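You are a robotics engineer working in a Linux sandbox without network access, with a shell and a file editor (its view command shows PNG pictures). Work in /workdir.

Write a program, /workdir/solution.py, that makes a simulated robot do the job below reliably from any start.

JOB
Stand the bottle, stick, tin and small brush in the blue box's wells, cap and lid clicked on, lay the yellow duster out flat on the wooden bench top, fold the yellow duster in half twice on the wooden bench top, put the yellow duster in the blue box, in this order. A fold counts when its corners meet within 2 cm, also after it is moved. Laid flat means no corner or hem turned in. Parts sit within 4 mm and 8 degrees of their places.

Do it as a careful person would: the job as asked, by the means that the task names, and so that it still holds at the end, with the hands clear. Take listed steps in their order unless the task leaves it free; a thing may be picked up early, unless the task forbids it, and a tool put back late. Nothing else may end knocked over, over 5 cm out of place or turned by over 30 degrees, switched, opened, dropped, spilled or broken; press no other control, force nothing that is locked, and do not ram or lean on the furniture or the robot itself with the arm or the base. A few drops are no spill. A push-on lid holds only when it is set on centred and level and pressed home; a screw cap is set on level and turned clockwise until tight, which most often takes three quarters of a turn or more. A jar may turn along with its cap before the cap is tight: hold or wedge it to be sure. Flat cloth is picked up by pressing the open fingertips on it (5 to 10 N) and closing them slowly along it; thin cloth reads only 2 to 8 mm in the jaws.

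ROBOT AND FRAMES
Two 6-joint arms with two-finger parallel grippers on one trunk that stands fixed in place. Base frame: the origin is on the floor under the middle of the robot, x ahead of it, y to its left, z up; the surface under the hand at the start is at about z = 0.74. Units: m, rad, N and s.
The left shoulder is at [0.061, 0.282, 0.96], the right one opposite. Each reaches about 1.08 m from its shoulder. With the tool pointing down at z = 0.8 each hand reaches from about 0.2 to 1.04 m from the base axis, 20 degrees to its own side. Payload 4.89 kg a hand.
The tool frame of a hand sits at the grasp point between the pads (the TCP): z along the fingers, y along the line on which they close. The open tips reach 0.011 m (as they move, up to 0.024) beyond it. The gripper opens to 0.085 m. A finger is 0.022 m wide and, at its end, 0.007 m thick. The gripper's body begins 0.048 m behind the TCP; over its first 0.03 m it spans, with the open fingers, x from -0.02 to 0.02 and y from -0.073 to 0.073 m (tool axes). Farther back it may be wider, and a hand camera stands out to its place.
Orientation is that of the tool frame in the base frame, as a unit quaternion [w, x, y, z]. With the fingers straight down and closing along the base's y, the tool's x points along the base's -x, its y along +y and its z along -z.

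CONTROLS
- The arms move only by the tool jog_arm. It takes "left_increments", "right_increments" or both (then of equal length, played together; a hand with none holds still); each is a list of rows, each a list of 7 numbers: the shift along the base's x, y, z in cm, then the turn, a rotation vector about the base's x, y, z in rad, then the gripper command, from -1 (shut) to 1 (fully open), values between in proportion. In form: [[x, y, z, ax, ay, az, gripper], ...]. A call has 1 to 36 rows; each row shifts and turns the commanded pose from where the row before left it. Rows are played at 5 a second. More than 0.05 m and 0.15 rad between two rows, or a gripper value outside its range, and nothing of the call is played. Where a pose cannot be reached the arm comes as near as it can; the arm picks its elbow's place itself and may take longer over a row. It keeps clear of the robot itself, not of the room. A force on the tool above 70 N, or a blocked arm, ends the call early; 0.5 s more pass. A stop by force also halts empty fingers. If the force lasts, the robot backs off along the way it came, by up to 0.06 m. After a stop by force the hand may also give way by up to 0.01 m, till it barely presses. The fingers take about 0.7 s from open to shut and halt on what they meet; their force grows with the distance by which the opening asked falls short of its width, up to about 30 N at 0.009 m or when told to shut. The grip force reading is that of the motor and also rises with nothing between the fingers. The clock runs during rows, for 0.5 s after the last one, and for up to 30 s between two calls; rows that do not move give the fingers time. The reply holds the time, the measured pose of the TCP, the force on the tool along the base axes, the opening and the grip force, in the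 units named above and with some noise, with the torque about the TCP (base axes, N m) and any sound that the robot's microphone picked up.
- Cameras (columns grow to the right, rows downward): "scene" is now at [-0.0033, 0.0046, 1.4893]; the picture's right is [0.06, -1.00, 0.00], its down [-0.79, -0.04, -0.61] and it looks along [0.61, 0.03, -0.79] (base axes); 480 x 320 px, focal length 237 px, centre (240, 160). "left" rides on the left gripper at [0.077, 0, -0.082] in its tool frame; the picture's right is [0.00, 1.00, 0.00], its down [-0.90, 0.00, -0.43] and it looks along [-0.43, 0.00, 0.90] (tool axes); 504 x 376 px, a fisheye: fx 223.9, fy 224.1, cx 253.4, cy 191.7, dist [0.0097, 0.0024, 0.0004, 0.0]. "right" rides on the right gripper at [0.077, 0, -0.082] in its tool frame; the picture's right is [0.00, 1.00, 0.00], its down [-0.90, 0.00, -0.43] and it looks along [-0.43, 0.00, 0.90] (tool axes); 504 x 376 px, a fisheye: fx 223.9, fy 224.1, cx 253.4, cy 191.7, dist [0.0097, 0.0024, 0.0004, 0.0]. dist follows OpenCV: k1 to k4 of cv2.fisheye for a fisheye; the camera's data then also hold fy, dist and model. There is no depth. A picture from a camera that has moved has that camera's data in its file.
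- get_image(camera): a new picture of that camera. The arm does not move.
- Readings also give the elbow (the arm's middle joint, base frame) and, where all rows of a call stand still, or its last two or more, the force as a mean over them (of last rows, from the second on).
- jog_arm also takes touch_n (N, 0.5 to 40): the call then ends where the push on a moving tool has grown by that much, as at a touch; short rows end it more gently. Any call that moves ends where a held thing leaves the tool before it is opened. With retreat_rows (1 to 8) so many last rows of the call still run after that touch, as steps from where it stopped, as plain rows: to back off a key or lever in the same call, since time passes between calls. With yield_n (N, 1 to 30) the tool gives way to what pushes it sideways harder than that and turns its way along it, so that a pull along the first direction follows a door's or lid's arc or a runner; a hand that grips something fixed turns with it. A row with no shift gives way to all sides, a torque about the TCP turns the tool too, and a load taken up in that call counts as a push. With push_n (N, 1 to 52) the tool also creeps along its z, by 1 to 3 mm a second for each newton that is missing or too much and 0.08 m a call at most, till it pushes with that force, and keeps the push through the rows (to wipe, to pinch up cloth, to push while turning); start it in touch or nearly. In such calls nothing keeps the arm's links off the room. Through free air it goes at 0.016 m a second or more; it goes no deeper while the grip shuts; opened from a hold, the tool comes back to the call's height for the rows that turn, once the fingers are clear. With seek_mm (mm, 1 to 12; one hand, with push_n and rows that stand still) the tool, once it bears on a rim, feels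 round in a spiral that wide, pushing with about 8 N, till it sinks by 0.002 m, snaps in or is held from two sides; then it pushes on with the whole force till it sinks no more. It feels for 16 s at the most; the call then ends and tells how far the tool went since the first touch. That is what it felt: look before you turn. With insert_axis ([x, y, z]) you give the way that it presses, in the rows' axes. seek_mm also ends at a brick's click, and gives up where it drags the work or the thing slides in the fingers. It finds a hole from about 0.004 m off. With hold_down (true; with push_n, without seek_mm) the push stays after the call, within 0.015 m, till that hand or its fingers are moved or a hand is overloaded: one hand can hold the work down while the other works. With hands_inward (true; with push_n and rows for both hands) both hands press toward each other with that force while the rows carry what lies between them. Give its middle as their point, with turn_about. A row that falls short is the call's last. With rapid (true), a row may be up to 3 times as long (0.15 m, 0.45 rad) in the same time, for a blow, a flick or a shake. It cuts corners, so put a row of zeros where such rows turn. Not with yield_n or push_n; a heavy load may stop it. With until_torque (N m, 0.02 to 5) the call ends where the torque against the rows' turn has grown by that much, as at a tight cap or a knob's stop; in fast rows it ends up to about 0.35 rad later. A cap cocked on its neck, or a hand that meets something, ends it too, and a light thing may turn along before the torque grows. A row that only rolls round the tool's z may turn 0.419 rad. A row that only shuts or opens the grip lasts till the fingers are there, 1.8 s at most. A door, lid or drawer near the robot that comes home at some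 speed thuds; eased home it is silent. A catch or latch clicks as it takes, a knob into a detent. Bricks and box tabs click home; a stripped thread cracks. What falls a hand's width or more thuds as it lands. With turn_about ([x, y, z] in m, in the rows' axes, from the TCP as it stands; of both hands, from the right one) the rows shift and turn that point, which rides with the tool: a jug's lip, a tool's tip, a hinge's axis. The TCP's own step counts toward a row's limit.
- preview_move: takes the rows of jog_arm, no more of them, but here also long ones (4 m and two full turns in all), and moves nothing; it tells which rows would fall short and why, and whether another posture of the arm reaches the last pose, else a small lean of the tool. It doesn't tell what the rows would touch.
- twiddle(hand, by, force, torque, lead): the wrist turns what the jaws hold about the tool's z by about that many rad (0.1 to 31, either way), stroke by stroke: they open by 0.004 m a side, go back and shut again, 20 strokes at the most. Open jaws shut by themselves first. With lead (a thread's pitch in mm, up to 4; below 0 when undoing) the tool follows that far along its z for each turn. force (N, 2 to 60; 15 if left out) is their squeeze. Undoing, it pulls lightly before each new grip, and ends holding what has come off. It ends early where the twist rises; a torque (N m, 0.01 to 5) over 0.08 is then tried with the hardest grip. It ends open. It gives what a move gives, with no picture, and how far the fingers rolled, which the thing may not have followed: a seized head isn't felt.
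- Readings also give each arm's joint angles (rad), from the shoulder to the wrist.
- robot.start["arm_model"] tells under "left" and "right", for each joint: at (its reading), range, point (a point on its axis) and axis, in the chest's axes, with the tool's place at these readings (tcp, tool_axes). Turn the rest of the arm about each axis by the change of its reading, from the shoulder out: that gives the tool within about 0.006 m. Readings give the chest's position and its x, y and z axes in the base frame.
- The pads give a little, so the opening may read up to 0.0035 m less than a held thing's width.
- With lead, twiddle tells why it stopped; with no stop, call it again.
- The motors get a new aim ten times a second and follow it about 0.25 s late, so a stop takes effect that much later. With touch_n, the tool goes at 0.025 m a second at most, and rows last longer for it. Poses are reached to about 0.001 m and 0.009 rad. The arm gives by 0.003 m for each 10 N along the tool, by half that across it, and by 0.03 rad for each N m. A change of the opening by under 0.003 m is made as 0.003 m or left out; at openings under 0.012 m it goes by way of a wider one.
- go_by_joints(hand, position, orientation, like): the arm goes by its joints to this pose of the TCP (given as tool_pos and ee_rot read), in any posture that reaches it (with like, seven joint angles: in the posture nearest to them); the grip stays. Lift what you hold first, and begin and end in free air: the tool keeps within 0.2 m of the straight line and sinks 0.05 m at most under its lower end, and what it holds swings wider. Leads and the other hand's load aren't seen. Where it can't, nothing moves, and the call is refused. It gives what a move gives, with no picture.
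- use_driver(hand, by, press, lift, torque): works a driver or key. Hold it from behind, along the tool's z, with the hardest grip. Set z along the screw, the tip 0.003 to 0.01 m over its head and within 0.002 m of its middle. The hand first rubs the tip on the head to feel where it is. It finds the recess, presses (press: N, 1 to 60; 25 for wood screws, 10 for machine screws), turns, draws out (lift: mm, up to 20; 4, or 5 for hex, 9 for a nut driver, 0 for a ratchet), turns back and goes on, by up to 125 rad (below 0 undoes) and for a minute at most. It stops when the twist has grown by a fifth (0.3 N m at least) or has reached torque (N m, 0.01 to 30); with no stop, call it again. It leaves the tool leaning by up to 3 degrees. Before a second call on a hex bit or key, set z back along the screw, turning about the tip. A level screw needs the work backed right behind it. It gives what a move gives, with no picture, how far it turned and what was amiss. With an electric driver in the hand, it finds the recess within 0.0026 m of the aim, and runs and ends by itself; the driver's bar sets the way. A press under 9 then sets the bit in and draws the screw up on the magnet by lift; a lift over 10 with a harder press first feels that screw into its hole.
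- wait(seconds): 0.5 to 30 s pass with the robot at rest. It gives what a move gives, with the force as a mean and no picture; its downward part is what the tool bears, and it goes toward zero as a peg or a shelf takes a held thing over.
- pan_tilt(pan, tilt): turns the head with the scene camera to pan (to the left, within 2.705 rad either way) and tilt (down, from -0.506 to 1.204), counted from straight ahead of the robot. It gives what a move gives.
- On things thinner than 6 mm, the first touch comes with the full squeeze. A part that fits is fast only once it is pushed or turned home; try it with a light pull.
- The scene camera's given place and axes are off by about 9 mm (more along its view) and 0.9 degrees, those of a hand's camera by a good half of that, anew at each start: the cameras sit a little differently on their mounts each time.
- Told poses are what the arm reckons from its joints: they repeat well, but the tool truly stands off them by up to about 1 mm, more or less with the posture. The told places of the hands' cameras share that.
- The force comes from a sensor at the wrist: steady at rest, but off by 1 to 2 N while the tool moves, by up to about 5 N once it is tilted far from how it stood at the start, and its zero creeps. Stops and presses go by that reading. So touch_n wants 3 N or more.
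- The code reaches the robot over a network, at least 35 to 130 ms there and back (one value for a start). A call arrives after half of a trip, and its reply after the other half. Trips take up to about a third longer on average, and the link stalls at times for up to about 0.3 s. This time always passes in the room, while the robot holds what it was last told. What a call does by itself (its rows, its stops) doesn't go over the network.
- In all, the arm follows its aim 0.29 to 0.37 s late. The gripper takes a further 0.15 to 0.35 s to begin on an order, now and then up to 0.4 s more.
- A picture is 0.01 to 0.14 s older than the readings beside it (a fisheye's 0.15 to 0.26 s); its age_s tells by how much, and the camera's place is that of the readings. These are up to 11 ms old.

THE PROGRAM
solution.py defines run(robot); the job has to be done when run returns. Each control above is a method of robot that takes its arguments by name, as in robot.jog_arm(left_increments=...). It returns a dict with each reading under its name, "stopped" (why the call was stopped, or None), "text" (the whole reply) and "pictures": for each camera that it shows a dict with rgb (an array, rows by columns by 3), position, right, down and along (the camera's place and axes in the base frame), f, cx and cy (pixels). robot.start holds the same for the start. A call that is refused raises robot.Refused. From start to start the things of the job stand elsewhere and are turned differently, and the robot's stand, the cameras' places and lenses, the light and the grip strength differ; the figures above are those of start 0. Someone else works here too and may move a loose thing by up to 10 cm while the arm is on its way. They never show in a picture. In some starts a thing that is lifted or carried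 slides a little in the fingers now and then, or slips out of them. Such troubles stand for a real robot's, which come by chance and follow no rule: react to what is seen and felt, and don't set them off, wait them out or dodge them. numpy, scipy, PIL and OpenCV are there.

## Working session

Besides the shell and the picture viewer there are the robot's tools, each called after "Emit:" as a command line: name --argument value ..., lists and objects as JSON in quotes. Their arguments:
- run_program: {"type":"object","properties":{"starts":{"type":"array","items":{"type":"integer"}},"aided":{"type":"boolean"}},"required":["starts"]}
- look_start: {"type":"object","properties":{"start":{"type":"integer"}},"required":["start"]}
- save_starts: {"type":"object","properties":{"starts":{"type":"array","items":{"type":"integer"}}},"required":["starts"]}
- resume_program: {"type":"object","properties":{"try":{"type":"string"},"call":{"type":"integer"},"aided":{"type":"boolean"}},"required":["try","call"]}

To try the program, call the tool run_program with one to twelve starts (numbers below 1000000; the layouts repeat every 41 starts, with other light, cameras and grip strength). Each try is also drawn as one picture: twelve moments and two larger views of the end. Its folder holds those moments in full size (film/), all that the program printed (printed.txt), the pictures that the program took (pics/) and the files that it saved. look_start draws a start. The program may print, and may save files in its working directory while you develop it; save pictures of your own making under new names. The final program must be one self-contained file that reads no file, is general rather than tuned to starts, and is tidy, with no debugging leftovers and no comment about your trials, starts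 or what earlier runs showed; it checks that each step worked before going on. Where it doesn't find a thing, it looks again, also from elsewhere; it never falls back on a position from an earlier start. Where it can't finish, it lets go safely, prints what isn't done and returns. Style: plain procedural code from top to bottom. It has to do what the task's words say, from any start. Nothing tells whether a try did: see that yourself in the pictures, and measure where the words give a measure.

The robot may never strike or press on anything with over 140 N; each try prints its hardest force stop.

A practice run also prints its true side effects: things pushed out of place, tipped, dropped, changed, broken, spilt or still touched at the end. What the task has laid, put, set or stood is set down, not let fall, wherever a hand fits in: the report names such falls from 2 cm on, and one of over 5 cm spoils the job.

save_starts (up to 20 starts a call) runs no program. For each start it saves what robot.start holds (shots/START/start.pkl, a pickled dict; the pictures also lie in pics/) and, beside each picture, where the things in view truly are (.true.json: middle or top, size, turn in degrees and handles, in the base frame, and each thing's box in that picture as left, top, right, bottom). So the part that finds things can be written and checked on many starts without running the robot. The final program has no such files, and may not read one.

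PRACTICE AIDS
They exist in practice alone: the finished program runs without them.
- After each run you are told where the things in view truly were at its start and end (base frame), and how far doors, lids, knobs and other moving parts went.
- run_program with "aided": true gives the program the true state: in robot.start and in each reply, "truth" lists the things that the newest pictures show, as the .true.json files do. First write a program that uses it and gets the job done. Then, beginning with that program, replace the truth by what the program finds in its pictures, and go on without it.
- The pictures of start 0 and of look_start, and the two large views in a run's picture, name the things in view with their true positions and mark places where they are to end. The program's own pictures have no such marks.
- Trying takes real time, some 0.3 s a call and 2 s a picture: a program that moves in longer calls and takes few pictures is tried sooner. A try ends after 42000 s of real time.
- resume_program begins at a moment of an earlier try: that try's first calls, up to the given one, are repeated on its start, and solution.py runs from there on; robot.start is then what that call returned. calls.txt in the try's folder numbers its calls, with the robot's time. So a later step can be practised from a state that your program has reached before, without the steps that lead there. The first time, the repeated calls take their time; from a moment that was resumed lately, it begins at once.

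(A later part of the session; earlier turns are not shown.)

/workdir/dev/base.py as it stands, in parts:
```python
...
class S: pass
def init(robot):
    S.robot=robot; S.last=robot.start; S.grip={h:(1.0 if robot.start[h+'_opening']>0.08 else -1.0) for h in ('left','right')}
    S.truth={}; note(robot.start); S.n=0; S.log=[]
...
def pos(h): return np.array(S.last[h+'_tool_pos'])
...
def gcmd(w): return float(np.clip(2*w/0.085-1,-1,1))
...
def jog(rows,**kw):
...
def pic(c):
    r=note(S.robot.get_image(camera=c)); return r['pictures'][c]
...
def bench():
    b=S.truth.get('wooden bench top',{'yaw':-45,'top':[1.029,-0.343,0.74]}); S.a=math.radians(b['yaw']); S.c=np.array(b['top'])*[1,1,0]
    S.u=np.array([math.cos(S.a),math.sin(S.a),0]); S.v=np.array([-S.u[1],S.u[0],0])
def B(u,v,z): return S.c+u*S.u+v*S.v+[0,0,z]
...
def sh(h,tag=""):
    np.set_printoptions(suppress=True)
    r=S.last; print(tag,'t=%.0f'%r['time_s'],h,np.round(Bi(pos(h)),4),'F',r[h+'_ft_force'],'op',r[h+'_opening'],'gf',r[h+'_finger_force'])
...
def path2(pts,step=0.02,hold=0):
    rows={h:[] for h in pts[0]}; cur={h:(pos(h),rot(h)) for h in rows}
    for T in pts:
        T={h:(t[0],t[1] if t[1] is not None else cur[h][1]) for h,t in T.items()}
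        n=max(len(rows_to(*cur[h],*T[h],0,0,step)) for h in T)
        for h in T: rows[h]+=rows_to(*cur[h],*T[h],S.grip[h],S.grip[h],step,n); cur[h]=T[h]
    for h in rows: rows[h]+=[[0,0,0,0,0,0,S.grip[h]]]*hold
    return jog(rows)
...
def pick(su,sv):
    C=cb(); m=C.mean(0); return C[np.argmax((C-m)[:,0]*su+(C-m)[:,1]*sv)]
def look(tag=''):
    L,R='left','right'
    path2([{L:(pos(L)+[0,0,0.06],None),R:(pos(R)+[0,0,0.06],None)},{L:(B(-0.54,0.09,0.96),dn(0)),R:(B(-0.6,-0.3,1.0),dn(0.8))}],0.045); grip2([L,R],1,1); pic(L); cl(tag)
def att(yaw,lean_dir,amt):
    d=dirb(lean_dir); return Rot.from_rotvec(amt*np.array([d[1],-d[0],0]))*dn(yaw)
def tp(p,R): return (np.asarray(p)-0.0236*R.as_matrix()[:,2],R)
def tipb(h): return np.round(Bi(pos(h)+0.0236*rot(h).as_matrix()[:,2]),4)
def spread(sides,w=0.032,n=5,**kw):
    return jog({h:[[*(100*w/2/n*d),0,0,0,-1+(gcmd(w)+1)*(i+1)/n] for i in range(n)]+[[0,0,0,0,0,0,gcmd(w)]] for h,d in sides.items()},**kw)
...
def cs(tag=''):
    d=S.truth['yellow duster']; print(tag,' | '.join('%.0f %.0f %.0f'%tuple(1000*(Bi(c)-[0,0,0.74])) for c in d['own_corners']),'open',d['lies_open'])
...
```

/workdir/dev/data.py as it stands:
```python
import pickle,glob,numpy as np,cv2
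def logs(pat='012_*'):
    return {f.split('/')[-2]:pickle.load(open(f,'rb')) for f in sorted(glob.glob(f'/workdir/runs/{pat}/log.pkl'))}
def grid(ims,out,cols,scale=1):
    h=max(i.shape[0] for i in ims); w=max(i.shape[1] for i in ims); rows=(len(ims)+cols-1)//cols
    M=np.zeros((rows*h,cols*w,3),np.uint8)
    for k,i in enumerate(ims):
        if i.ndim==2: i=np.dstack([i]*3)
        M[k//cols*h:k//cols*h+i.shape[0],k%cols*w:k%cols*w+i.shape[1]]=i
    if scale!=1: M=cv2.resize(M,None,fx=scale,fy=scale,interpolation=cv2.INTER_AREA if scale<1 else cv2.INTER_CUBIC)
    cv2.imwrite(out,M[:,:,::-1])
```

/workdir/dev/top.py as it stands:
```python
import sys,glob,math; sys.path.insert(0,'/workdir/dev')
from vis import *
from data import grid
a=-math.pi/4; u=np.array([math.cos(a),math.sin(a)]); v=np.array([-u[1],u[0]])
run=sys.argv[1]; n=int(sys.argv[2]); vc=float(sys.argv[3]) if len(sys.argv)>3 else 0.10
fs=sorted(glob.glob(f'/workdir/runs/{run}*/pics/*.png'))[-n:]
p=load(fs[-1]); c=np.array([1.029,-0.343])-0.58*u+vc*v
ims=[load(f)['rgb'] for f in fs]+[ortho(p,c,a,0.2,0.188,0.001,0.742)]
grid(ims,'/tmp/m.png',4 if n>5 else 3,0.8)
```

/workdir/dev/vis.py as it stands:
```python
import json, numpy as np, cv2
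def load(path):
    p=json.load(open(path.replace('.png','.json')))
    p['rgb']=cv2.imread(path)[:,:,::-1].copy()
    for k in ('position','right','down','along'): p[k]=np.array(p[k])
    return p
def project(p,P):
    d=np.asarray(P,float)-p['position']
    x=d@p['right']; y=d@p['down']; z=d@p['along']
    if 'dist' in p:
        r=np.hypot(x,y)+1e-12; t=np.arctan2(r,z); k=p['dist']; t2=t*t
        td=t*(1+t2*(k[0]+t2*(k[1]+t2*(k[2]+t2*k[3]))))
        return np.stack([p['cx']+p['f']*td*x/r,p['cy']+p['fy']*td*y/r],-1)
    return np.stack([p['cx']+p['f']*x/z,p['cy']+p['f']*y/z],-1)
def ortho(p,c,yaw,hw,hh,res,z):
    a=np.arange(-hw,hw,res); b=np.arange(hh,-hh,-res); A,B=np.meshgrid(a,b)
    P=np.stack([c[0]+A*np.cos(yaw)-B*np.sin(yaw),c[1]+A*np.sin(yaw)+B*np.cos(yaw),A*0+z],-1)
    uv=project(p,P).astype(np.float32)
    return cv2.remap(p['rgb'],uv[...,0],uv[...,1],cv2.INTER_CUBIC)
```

View /tmp/m.png

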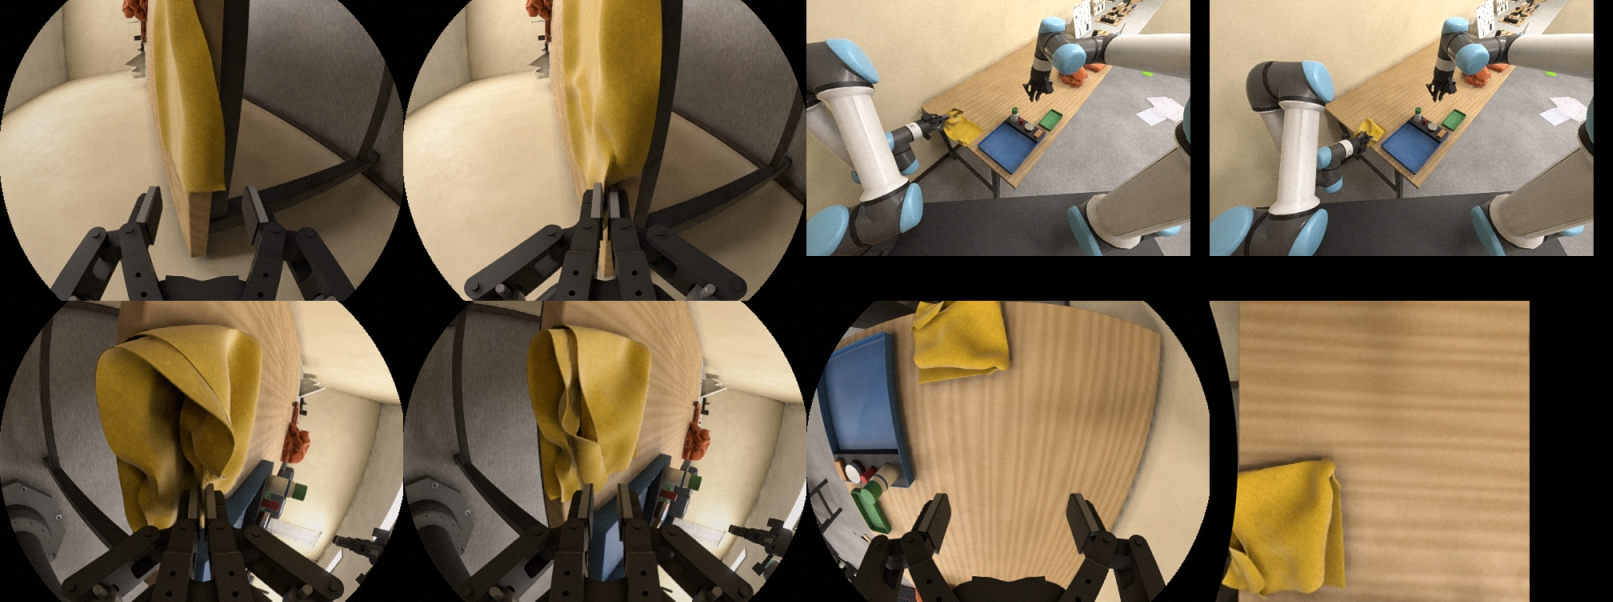

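```bash
cd /workdir
cat >> dev/base.py <<'E'
def clampR(yaw,d,l): return att(yaw+d,d,l)
def shut(hs): return jog({h:[[0,0,0.02,0,0,0,gcmd(0.035)],[0,0,-0.02,0,0,0,gcmd(0.016)],[0,0,0,0,0,0,-1]] for h in hs})
E
cat > dev/c17.py <<'E'

def run(robot):
    init(robot); pic('scene'); bench(); cs('start')
    L,R='left','right'; Y={L:-1.571,R:1.571}; D={L:0.0,R:0.45}; l=1.35
    na=pick(-1,1); nb=pick(-1,-1); V={L:na[1]-0.04,R:nb[1]+0.04}; W=V[L]-V[R]; U={L:-0.749,R:-0.753}
    S.grip={L:gcmd(0.06),R:gcmd(0.06)}
    path2([{h:tp(B(-0.74,V[h],0.90),att(Y[h]*0.8,0,0.4)) for h in V}],0.04)
    for h in (R,L):
        path2([{h:tp(B(-0.775,V[h],0.80),clampR(Y[h],D[h],l))},{h:tp(B(-0.775,V[h],0.738),clampR(Y[h],D[h],l))},{h:tp(B(U[h],V[h],0.738),clampR(Y[h],D[h],l))}],0.03,hold=1); pic(h)
        jog({h:[[0,0,0.1,0,0,0,gcmd(w)] for w in (0.045,0.03,0.016)]+[[0,0,0,0,0,0,-1]]}); pic(h); sh(h); cs('clamped')
        if h==R: path2([{h:tp(B(U[h]+0.005,V[h],0.765),Rot.from_rotvec(0.7*S.v)*clampR(Y[h],D[h],l))}],0.03)
    R0={h:clampR(Y[h],D[h],l) for h in V}; dep={L:0.017,R:0.02}
    def P(T,z,a): return {h:tp(B(*T[h],z),Rot.from_rotvec(a*S.v)*R0[h]) for h in V}
    s={h:np.array([U[h],V[h]]) for h in V}
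    fa=pick(1,1); fb=pick(1,-1); m=(fa[1]+fb[1])/2
    g={L:np.array([fa[0]-dep[L]+0.005,m+W/2]),R:np.array([fb[0]-dep[R],m-W/2])}
    mix=lambda k:{h:s[h]+k*(g[h]-s[h]) for h in V}
    path2([P(mix(0.05),0.79,0.7),P(mix(0.2),0.835,1.0),P(mix(0.5),0.855,1.35)],0.025,hold=1); pic(L); pic(R); cs('mid')
    path2([P(mix(0.8),0.815,1.45),P(mix(0.95),0.775,1.45),P(mix(1),0.752,1.45)],0.025,hold=1); pic(L); pic(R); cs('end'); print(tipb(L),tipb(R))
    spread({L:S.u,R:S.u},0.045,3); pic(L); cs('open')
    path2([{h:(pos(h)+0.018*S.u,None) for h in V}],0.006,hold=1); pic(L); cs('ironed')
    look('fold1')
E
cat dev/base.py dev/c17.py > solution.py
```

```text
(no output)
```

Emit:
resume_program --try "runs/022_start13" --call 202 --aided true

```text
start 13: the program ran to its end; ended at 336 s after 24 calls; force stops 0; side effects: none; picture: runs/028_start13/film.png
truly, at the start (base frame, m): cleaner bottle middle [0.48, 0.116, 0.79], turned -97.0 degrees; filler stick middle [0.649, -0.08, 0.769], turned 32.0 degrees; wax tin middle [0.769, 0.101, 0.759], turned 51.0 degrees; seam brush middle [0.683, -0.026, 0.757], turned 1.0 degrees; bottle cap middle [0.552, 0.162, 0.753], turned -112.0 degrees; tin lid middle [0.771, -0.266, 0.745], turned -127.0 degrees; yellow duster middle [0.631, 0.104, 0.757], its own corners [[0.654, 0.16, 0.75], [0.726, 0.146, 0.744], [0.559, 0.045, 0.741], [0.534, 0.107, 0.741]], 26% lying open; wooden bench top top [1.029, -0.343, 0.74], turned -45.0 degrees; blue box top [0.436, -0.082, 0.744], turned -45.0 degrees; green tray middle [0.601, -0.361, 0.752], turned -45.0 degrees; care kit box middle [0.463, -0.11, 0.756], turned -45.0 degrees
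truly, at the end (base frame, m): cleaner bottle middle [0.635, -0.172, 0.807], turned -18.0 degrees; filler stick middle [0.584, -0.188, 0.783], turned 115.0 degrees; wax tin middle [0.54, -0.221, 0.773], turned 43.0 degrees; seam brush middle [0.491, -0.257, 0.771], turned -54.0 degrees; bottle cap middle [0.645, -0.185, 0.845], turned -35.0 degrees; tin lid middle [0.54, -0.221, 0.79], turned -40.0 degrees; yellow duster middle [0.715, 0.127, 0.744], its own corners [[0.661, -0.05, 0.744], [0.869, 0.155, 0.748], [0.881, 0.146, 0.744], [0.603, 0.196, 0.759]], 56% lying open; wooden bench top top [1.029, -0.343, 0.74], turned -45.0 degrees; blue box top [0.472, -0.084, 0.744], turned -54.0 degrees; care kit box middle [0.494, -0.115, 0.756], turned -54.0 degrees; green tray middle [0.601, -0.361, 0.752], turned -45.0 degrees
start -465 -50 4 | -470 235 8 | -764 265 -1 | -774 -39 1 open 0.95
SHORT right hand  row 9 (row 9: the arm would meet the robot's body; short by 0.004 m and 0.035 rad)
 t=314 right [-0.7942 -0.0089  0.8125] F [-0.8, 2.8, 3.5] op 0.0 gf 34.5
clamped -465 -50 4 | -470 235 8 | -764 265 -1 | -774 -39 1 open 0.95
 t=320 left [-0.7729  0.2249  0.7461] F [-3.6, 2.9, 4.1] op 0.0018 gf 43.9
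clamped -465 -50 4 | -470 235 8 | -764 266 9 | -775 -40 0 open 0.95
mid -467 -53 4 | -471 236 9 | -613 257 130 | -729 50 19 open 0.66
end -467 -53 4 | -465 240 8 | -483 245 29 | -682 80 19 open 0.56
[-0.4819  0.2045  0.7524] [-0.4844 -0.0194  0.7512]
open -467 -53 4 | -465 239 8 | -450 241 4 | -682 80 19 open 0.56
ironed -467 -53 4 | -465 239 8 | -450 241 4 | -682 80 19 open 0.56
fold1 -0.467 -0.053 0.744 | -0.465 0.239 0.748 | -0.450 0.241 0.744 | -0.682 0.080 0.759 open 0.56 top 0.77
```

```bash
cd /workdir; tail -1 runs/028*/calls.txt; python3 dev/top.py 028 11
```

```text
226 335.6 s get_image
```

View /tmp/m.png

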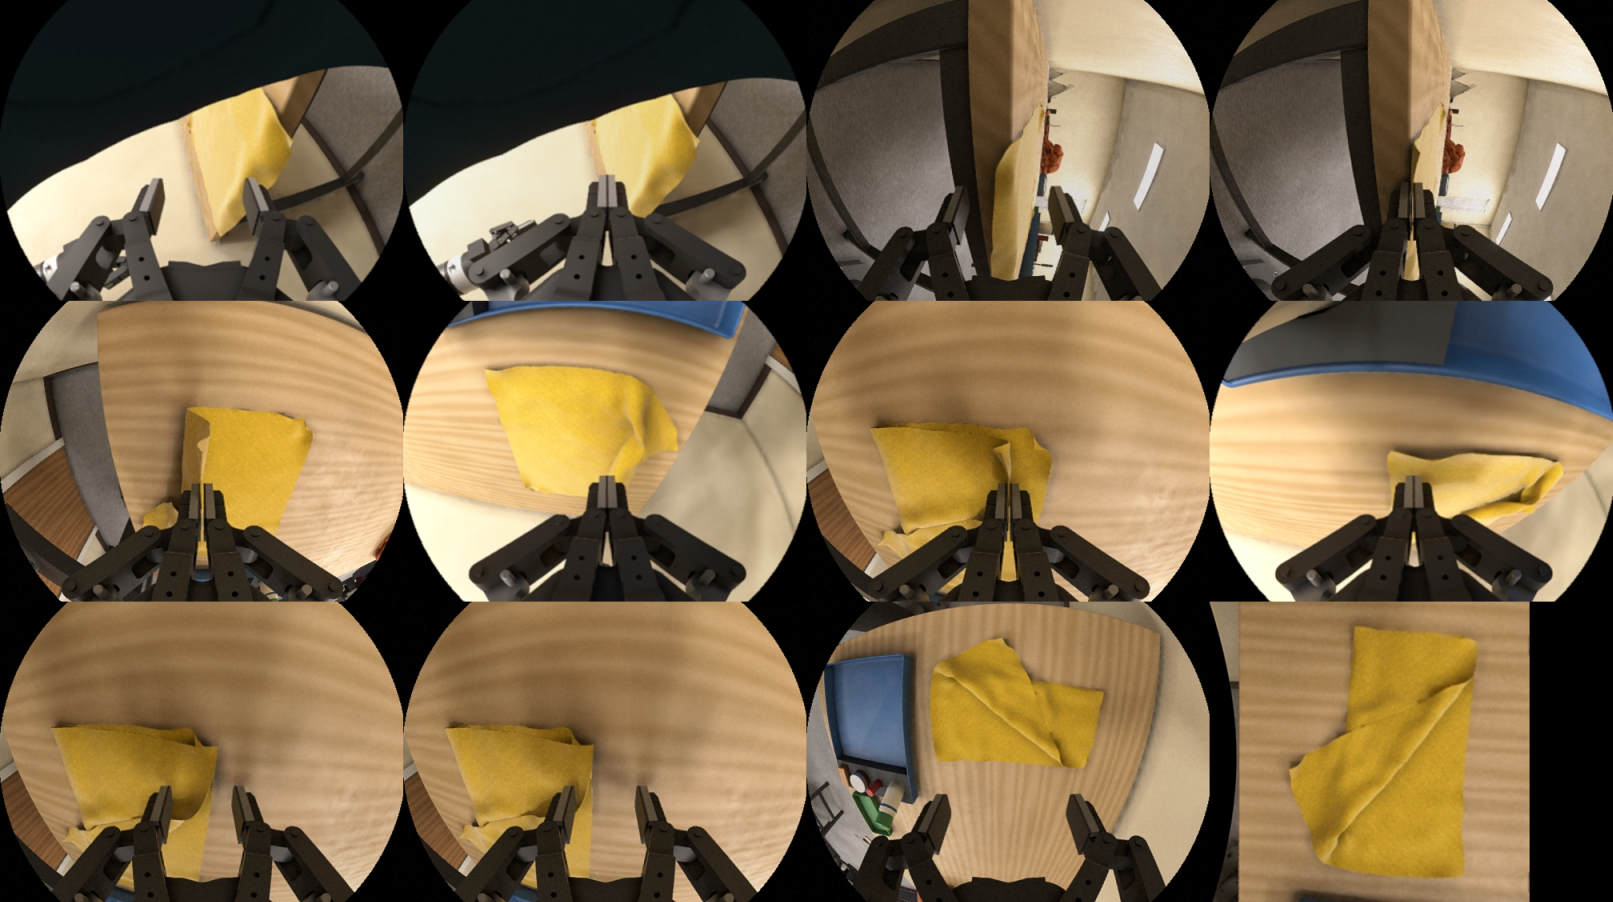

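```bash
cd /workdir && ls dev runs
```

```text
dev:
base.py
c1.py
c10.py
c11.py
c12.py
c13.py
c14.py
c15.py
c16.py
c17.py
c2.py
c3.py
c4.py
c5.py
c6.py
c7.py
c8.py
c9.py
d1.py
data.py
e1.py
e2.py
mont.py
p1_motion.py
top.py
vis.py

runs:
002_start1
005_start1
006_start1
007_start4
008_start13
008_start40
009_start13
010_start13
011_start13
012_start0
012_start20
012_start25
012_start26
012_start3
012_start32
012_start39
012_start9
013_start13
014_start13
015_start13
016_start13
017_start13
018_start13
019_start13
020_start13
021_start13
022_start13
023_start13
024_start13
025_start13
026_start13
027_start13
028_start13
```

```bash
cd /workdir && cat dev/base.py && cat dev/c17.py
```

```text
import math, time, pickle
import numpy as np, cv2
from scipy.spatial.transform import Rotation as Rot

class S: pass
def init(robot):
    S.robot=robot; S.last=robot.start; S.grip={h:(1.0 if robot.start[h+'_opening']>0.08 else -1.0) for h in ('left','right')}
    S.truth={}; note(robot.start); S.n=0; S.log=[]
def note(r):
    if 'left_tool_pos' in r: S.last=r
    t=r.get('truth')
    if t:
        if isinstance(t,dict): t=t.get('things',t)
        for x in t: S.truth[x['name']]=x
    return r
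def pos(h): return np.array(S.last[h+'_tool_pos'])
def rot(h):
    w,x,y,z=S.last[h+'_ee_rot']; return Rot.from_quat([x,y,z,w])
def down(yaw,pitch=0.0,roll=0.0):
    return Rot.from_euler('z',yaw)*Rot.from_euler('y',math.pi+pitch)*Rot.from_euler('x',roll)
def gcmd(w): return float(np.clip(2*w/0.085-1,-1,1))
def rows_to(p0,r0,p1,r1,g0,g1,step,n=None):
    d=np.asarray(p1)-p0; a=(r1*r0.inv()).as_rotvec()
    if n is None: n=max(1,math.ceil(np.linalg.norm(d)/step),math.ceil(np.linalg.norm(a)/0.14))
    return [[*(100*d/n),*(a/n),g0+(g1-g0)*(i+1)/n] for i in range(n)]
def jog(rows,**kw):
    n=max(len(v) for v in rows.values())
    for h in rows:
        rows[h]=[[float(x) for x in r] for r in rows[h]]
        while len(rows[h])<n: rows[h].append([0,0,0,0,0,0,rows[h][-1][6]])
    for i in range(0,n,36):
        r=note(S.robot.jog_arm(**{h+'_increments':v[i:i+36] for h,v in rows.items()},**kw))
        for h in rows: S.grip[h]=rows[h][min(n,i+36)-1][6]
        for l in r['text'].splitlines():
            if 'out of reach' in l: print('SHORT',l[:10],l[58:200])
        if r['stopped']:
            if 'as much as was asked' not in r['stopped']: print('STOP',r['stopped'][:110])
            break
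    return r
def move(h,p=None,r=None,g=None,step=0.04,hold=0,**kw):
    p=pos(h) if p is None else p; r=rot(h) if r is None else r
    g=S.grip[h] if g is None else g
    rows=rows_to(pos(h),rot(h),p,r,g,g,step)+[[0,0,0,0,0,0,g]]*hold
    return jog({h:rows},**kw)
def move2(T,step=0.04,hold=0,**kw):
    rs={}
    n=max(len(rows_to(pos(h),rot(h),t[0],t[1] if t[1] is not None else rot(h),0,0,step)) for h,t in T.items())
    for h,t in T.items():
        g=S.grip[h] if len(t)<3 else t[2]
        rs[h]=rows_to(pos(h),rot(h),t[0],t[1] if t[1] is not None else rot(h),g,g,step,n)+[[0,0,0,0,0,0,g]]*hold
    return jog(rs,**kw)
def pic(c):
    r=note(S.robot.get_image(camera=c)); return r['pictures'][c]
def st(h,tag=''):
    r=S.last
    print(tag,'t=%.1f'%r['time_s'],h,r[h+'_tool_pos'],'F',r[h+'_ft_force'],'M',r[h+'_moment'],'op',r[h+'_opening'],'gf',r[h+'_finger_force'],r['stopped'],{k:r[k] for k in r if 'sound' in k})

SIDE={'left':1,'right':-1}
def arm(h,p,R):
    s=SIDE[h]; M=R.as_matrix(); z=M[:,2]
    base=np.array([0.06,0.42*s,0.96]); W=np.asarray(p)-0.242*z; d=W-base
    hd=math.atan2(d[1],d[0])+s*math.asin(min(1,0.133/math.hypot(d[0],d[1])))
    e=np.array([math.cos(hd),math.sin(hd),0]); n=np.array([-e[1],e[0],0])
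    a5=np.cross(z,n); a5/=np.linalg.norm(a5)
    W2=W-0.1*a5; L=math.hypot((W2-base)@e,W2[2]-0.96)
    roll=math.atan2(np.cross(a5,-M[:,0])@-z,-M[:,0]@a5)
    return L,roll,hd
def tip(w): return 0.011+math.sqrt(0.0571**2-(w/2-0.005)**2)-0.043
def settle(h,p,r,g=None):
    move(h,p,r,g,hold=1)
    for i in range(2):
        if np.linalg.norm(pos(h)-p)>0.0004: move(h,p,r,g,hold=0)
    assert np.linalg.norm(pos(h)-p)<0.003,(pos(h),p)
def bench():
    b=S.truth.get('wooden bench top',{'yaw':-45,'top':[1.029,-0.343,0.74]}); S.a=math.radians(b['yaw']); S.c=np.array(b['top'])*[1,1,0]
    S.u=np.array([math.cos(S.a),math.sin(S.a),0]); S.v=np.array([-S.u[1],S.u[0],0])
def B(u,v,z): return S.c+u*S.u+v*S.v+[0,0,z]
def Bi(p): d=np.array(p)-S.c; return np.array([d@S.u,d@S.v,d[2]])
def corners(): return np.array(S.truth['yellow duster']['own_corners'])
def cl(tag=''):
    d=S.truth['yellow duster']; print(tag,' | '.join('%.3f %.3f %.3f'%tuple(Bi(c)) for c in d['own_corners']),'open',d['lies_open'],'top',d['top_z'])
def sh(h,tag=""):
    np.set_printoptions(suppress=True)
    r=S.last; print(tag,'t=%.0f'%r['time_s'],h,np.round(Bi(pos(h)),4),'F',r[h+'_ft_force'],'op',r[h+'_opening'],'gf',r[h+'_finger_force'])
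def pinch(h,p,R,w=0.04,force=7,n=8):
    g=gcmd(w)
    move(h,np.r_[p[:2],0.82],R,g); move(h,np.r_[p[:2],0.74+tip(w)+0.012],R,g)
    jog({h:[[0,0,-0.4,0,0,0,g]]*5},touch_n=4); sh(h,'touch')
    jog({h:[[0,0,0,0,0,0,g]]*2+[[0,0,0,0,0,0,g+(-1-g)*(i+1)/n] for i in range(n)]+[[0,0,0,0,0,0,-1]]*2},push_n=force); sh(h,'pinched')
def dn(yaw,pitch=0.0): return down(S.a+yaw,pitch)
def dirb(a): return math.cos(a)*S.u+math.sin(a)*S.v
def ang(d): return math.atan2(d@S.v,d@S.u)
def path2(pts,step=0.02,hold=0):
    rows={h:[] for h in pts[0]}; cur={h:(pos(h),rot(h)) for h in rows}
    for T in pts:
        T={h:(t[0],t[1] if t[1] is not None else cur[h][1]) for h,t in T.items()}
        n=max(len(rows_to(*cur[h],*T[h],0,0,step)) for h in T)
        for h in T: rows[h]+=rows_to(*cur[h],*T[h],S.grip[h],S.grip[h],step,n); cur[h]=T[h]
    for h in rows: rows[h]+=[[0,0,0,0,0,0,S.grip[h]]]*hold
    return jog(rows)
def grip2(hs,g,n=3): return jog({h:[[0,0,0,0,0,0,S.grip[h]+(g-S.grip[h])*(i+1)/n] for i in range(n)]+[[0,0,0,0,0,0,g]] for h in hs})
def mf(h):
    k=[k for k in S.last if 'mean' in k and h in k]
    return S.last[k[0]] if k else S.last[h+'_ft_force']
def pinch2(P,w=0.04,force=7,n=8,zapp=0.84):
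    """P: hand -> (inner finger point, outward direction angle (bench), yaw (bench)); inner finger stays put"""
    g=gcmd(w)
    c={h:p+w/2*dirb(a) for h,(p,a,y) in P.items()}
    move2({h:(np.r_[c[h][:2],zapp],dn(P[h][2]),g) for h in P})
    move2({h:(np.r_[c[h][:2],0.74+tip(w)+0.012],dn(P[h][2]),g) for h in P})
    for h in P:
        jog({h:[[0,0,-0.4,0,0,0,g]]*5},touch_n=4)
        d=-100*w/2/n*dirb(P[h][1])
        jog({h:[[0,0,0,0,0,0,g]]*3+[[d[0],d[1],0,0,0,0,g+(-1-g)*(i+1)/n] for i in range(n)]+[[0,0,0,0,0,0,-1]]*2},push_n=force); sh(h,'pinched')
def cb(): return np.array([Bi(c) for c in corners()])
def pick(su,sv):
    C=cb(); m=C.mean(0); return C[np.argmax((C-m)[:,0]*su+(C-m)[:,1]*sv)]
def look(tag=''):
    L,R='left','right'
    path2([{L:(pos(L)+[0,0,0.06],None),R:(pos(R)+[0,0,0.06],None)},{L:(B(-0.54,0.09,0.96),dn(0)),R:(B(-0.6,-0.3,1.0),dn(0.8))}],0.045); grip2([L,R],1,1); pic(L); cl(tag)
def att(yaw,lean_dir,amt):
    d=dirb(lean_dir); return Rot.from_rotvec(amt*np.array([d[1],-d[0],0]))*dn(yaw)
def tp(p,R): return (np.asarray(p)-0.0236*R.as_matrix()[:,2],R)
def tipb(h): return np.round(Bi(pos(h)+0.0236*rot(h).as_matrix()[:,2]),4)
def spread(sides,w=0.032,n=5,**kw):
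    return jog({h:[[*(100*w/2/n*d),0,0,0,-1+(gcmd(w)+1)*(i+1)/n] for i in range(n)]+[[0,0,0,0,0,0,gcmd(w)]] for h,d in sides.items()},**kw)
def nip(h,c,yaw,w,force=7,dw=0.005,drift=0.0,R=None):
    """c centre of the open jaws; drift: fraction of the half closure that the hand moves along dirb(yaw+90)"""
    g=gcmd(w); R=dn(yaw) if R is None else R
    move(h,np.r_[c[:2],0.80],R,g); move(h,np.r_[c[:2],0.74+tip(w)+0.010],R,g)
    jog({h:[[0,0,-0.4,0,0,0,g]]*5},touch_n=4)
    n=max(1,round((w-0.014)/dw)); ws=list(np.linspace(w,0.014,n+1))+[0.0]; d=100*drift*dirb(yaw+math.pi/2)/2
    rows=[[0,0,0,0,0,0,g]]*3+[[*(d*(a-b)),0,0,0,gcmd(b)] for a,b in zip(ws,ws[1:])]+[[0,0,0,0,0,0,-1]]*4
    jog({h:rows},push_n=force); return S.last[h+'_opening'],S.last[h+'_finger_force']
def unnip(h,yaw,w,force=4,drift=0.0):
    ws=[0.0]+list(np.linspace(0.014,w,max(2,round((w-0.014)/0.006)+1))); d=-100*drift*dirb(yaw+math.pi/2)/2
    jog({h:[[0,0,0,0,0,0,-1]]*2+[[*(d*(b-a)),0,0,0,gcmd(b)] for a,b in zip(ws,ws[1:])]+[[0,0,0,0,0,0,gcmd(w)]]*2},push_n=force)
def cs(tag=''):
    d=S.truth['yellow duster']; print(tag,' | '.join('%.0f %.0f %.0f'%tuple(1000*(Bi(c)-[0,0,0.74])) for c in d['own_corners']),'open',d['lies_open'])
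def slide(h,p,d,yaw=0,w=0.05,F=4):
    g=gcmd(w)
    move(h,np.r_[p[:2],0.80],dn(yaw),g); move(h,np.r_[p[:2],0.74+tip(w)+0.014])
    jog({h:[[0,0,-0.4,0,0,0,g]]*6},touch_n=4)
    n=max(2,math.ceil(np.linalg.norm(d)/0.007)); d=100*np.array(d)/n
    jog({h:[[0,0,0,0,0,0,g]]*2+[[d[0],d[1],0,0,0,0,g]]*n},push_n=F); move(h,pos(h)+[0,0,0.05])
def clampR(yaw,d,l): return att(yaw+d,d,l)
def shut(hs): return jog({h:[[0,0,0.02,0,0,0,gcmd(0.035)],[0,0,-0.02,0,0,0,gcmd(0.016)],[0,0,0,0,0,0,-1]] for h in hs})

def run(robot):
    init(robot); pic('scene'); bench(); cs('start')
    L,R='left','right'; Y={L:-1.571,R:1.571}; D={L:0.0,R:0.45}; l=1.35
    na=pick(-1,1); nb=pick(-1,-1); V={L:na[1]-0.04,R:nb[1]+0.04}; W=V[L]-V[R]; U={L:-0.749,R:-0.753}
    S.grip={L:gcmd(0.06),R:gcmd(0.06)}
    path2([{h:tp(B(-0.74,V[h],0.90),att(Y[h]*0.8,0,0.4)) for h in V}],0.04)
    for h in (R,L):
        path2([{h:tp(B(-0.775,V[h],0.80),clampR(Y[h],D[h],l))},{h:tp(B(-0.775,V[h],0.738),clampR(Y[h],D[h],l))},{h:tp(B(U[h],V[h],0.738),clampR(Y[h],D[h],l))}],0.03,hold=1); pic(h)
        jog({h:[[0,0,0.1,0,0,0,gcmd(w)] for w in (0.045,0.03,0.016)]+[[0,0,0,0,0,0,-1]]}); pic(h); sh(h); cs('clamped')
        if h==R: path2([{h:tp(B(U[h]+0.005,V[h],0.765),Rot.from_rotvec(0.7*S.v)*clampR(Y[h],D[h],l))}],0.03)
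    R0={h:clampR(Y[h],D[h],l) for h in V}; dep={L:0.017,R:0.02}
    def P(T,z,a): return {h:tp(B(*T[h],z),Rot.from_rotvec(a*S.v)*R0[h]) for h in V}
    s={h:np.array([U[h],V[h]]) for h in V}
    fa=pick(1,1); fb=pick(1,-1); m=(fa[1]+fb[1])/2
    g={L:np.array([fa[0]-dep[L]+0.005,m+W/2]),R:np.array([fb[0]-dep[R],m-W/2])}
    mix=lambda k:{h:s[h]+k*(g[h]-s[h]) for h in V}
    path2([P(mix(0.05),0.79,0.7),P(mix(0.2),0.835,1.0),P(mix(0.5),0.855,1.35)],0.025,hold=1); pic(L); pic(R); cs('mid')
    path2([P(mix(0.8),0.815,1.45),P(mix(0.95),0.775,1.45),P(mix(1),0.752,1.45)],0.025,hold=1); pic(L); pic(R); cs('end'); print(tipb(L),tipb(R))
    spread({L:S.u,R:S.u},0.045,3); pic(L); cs('open')
    path2([{h:(pos(h)+0.018*S.u,None) for h in V}],0.006,hold=1); pic(L); cs('ironed')
    look('fold1')
```

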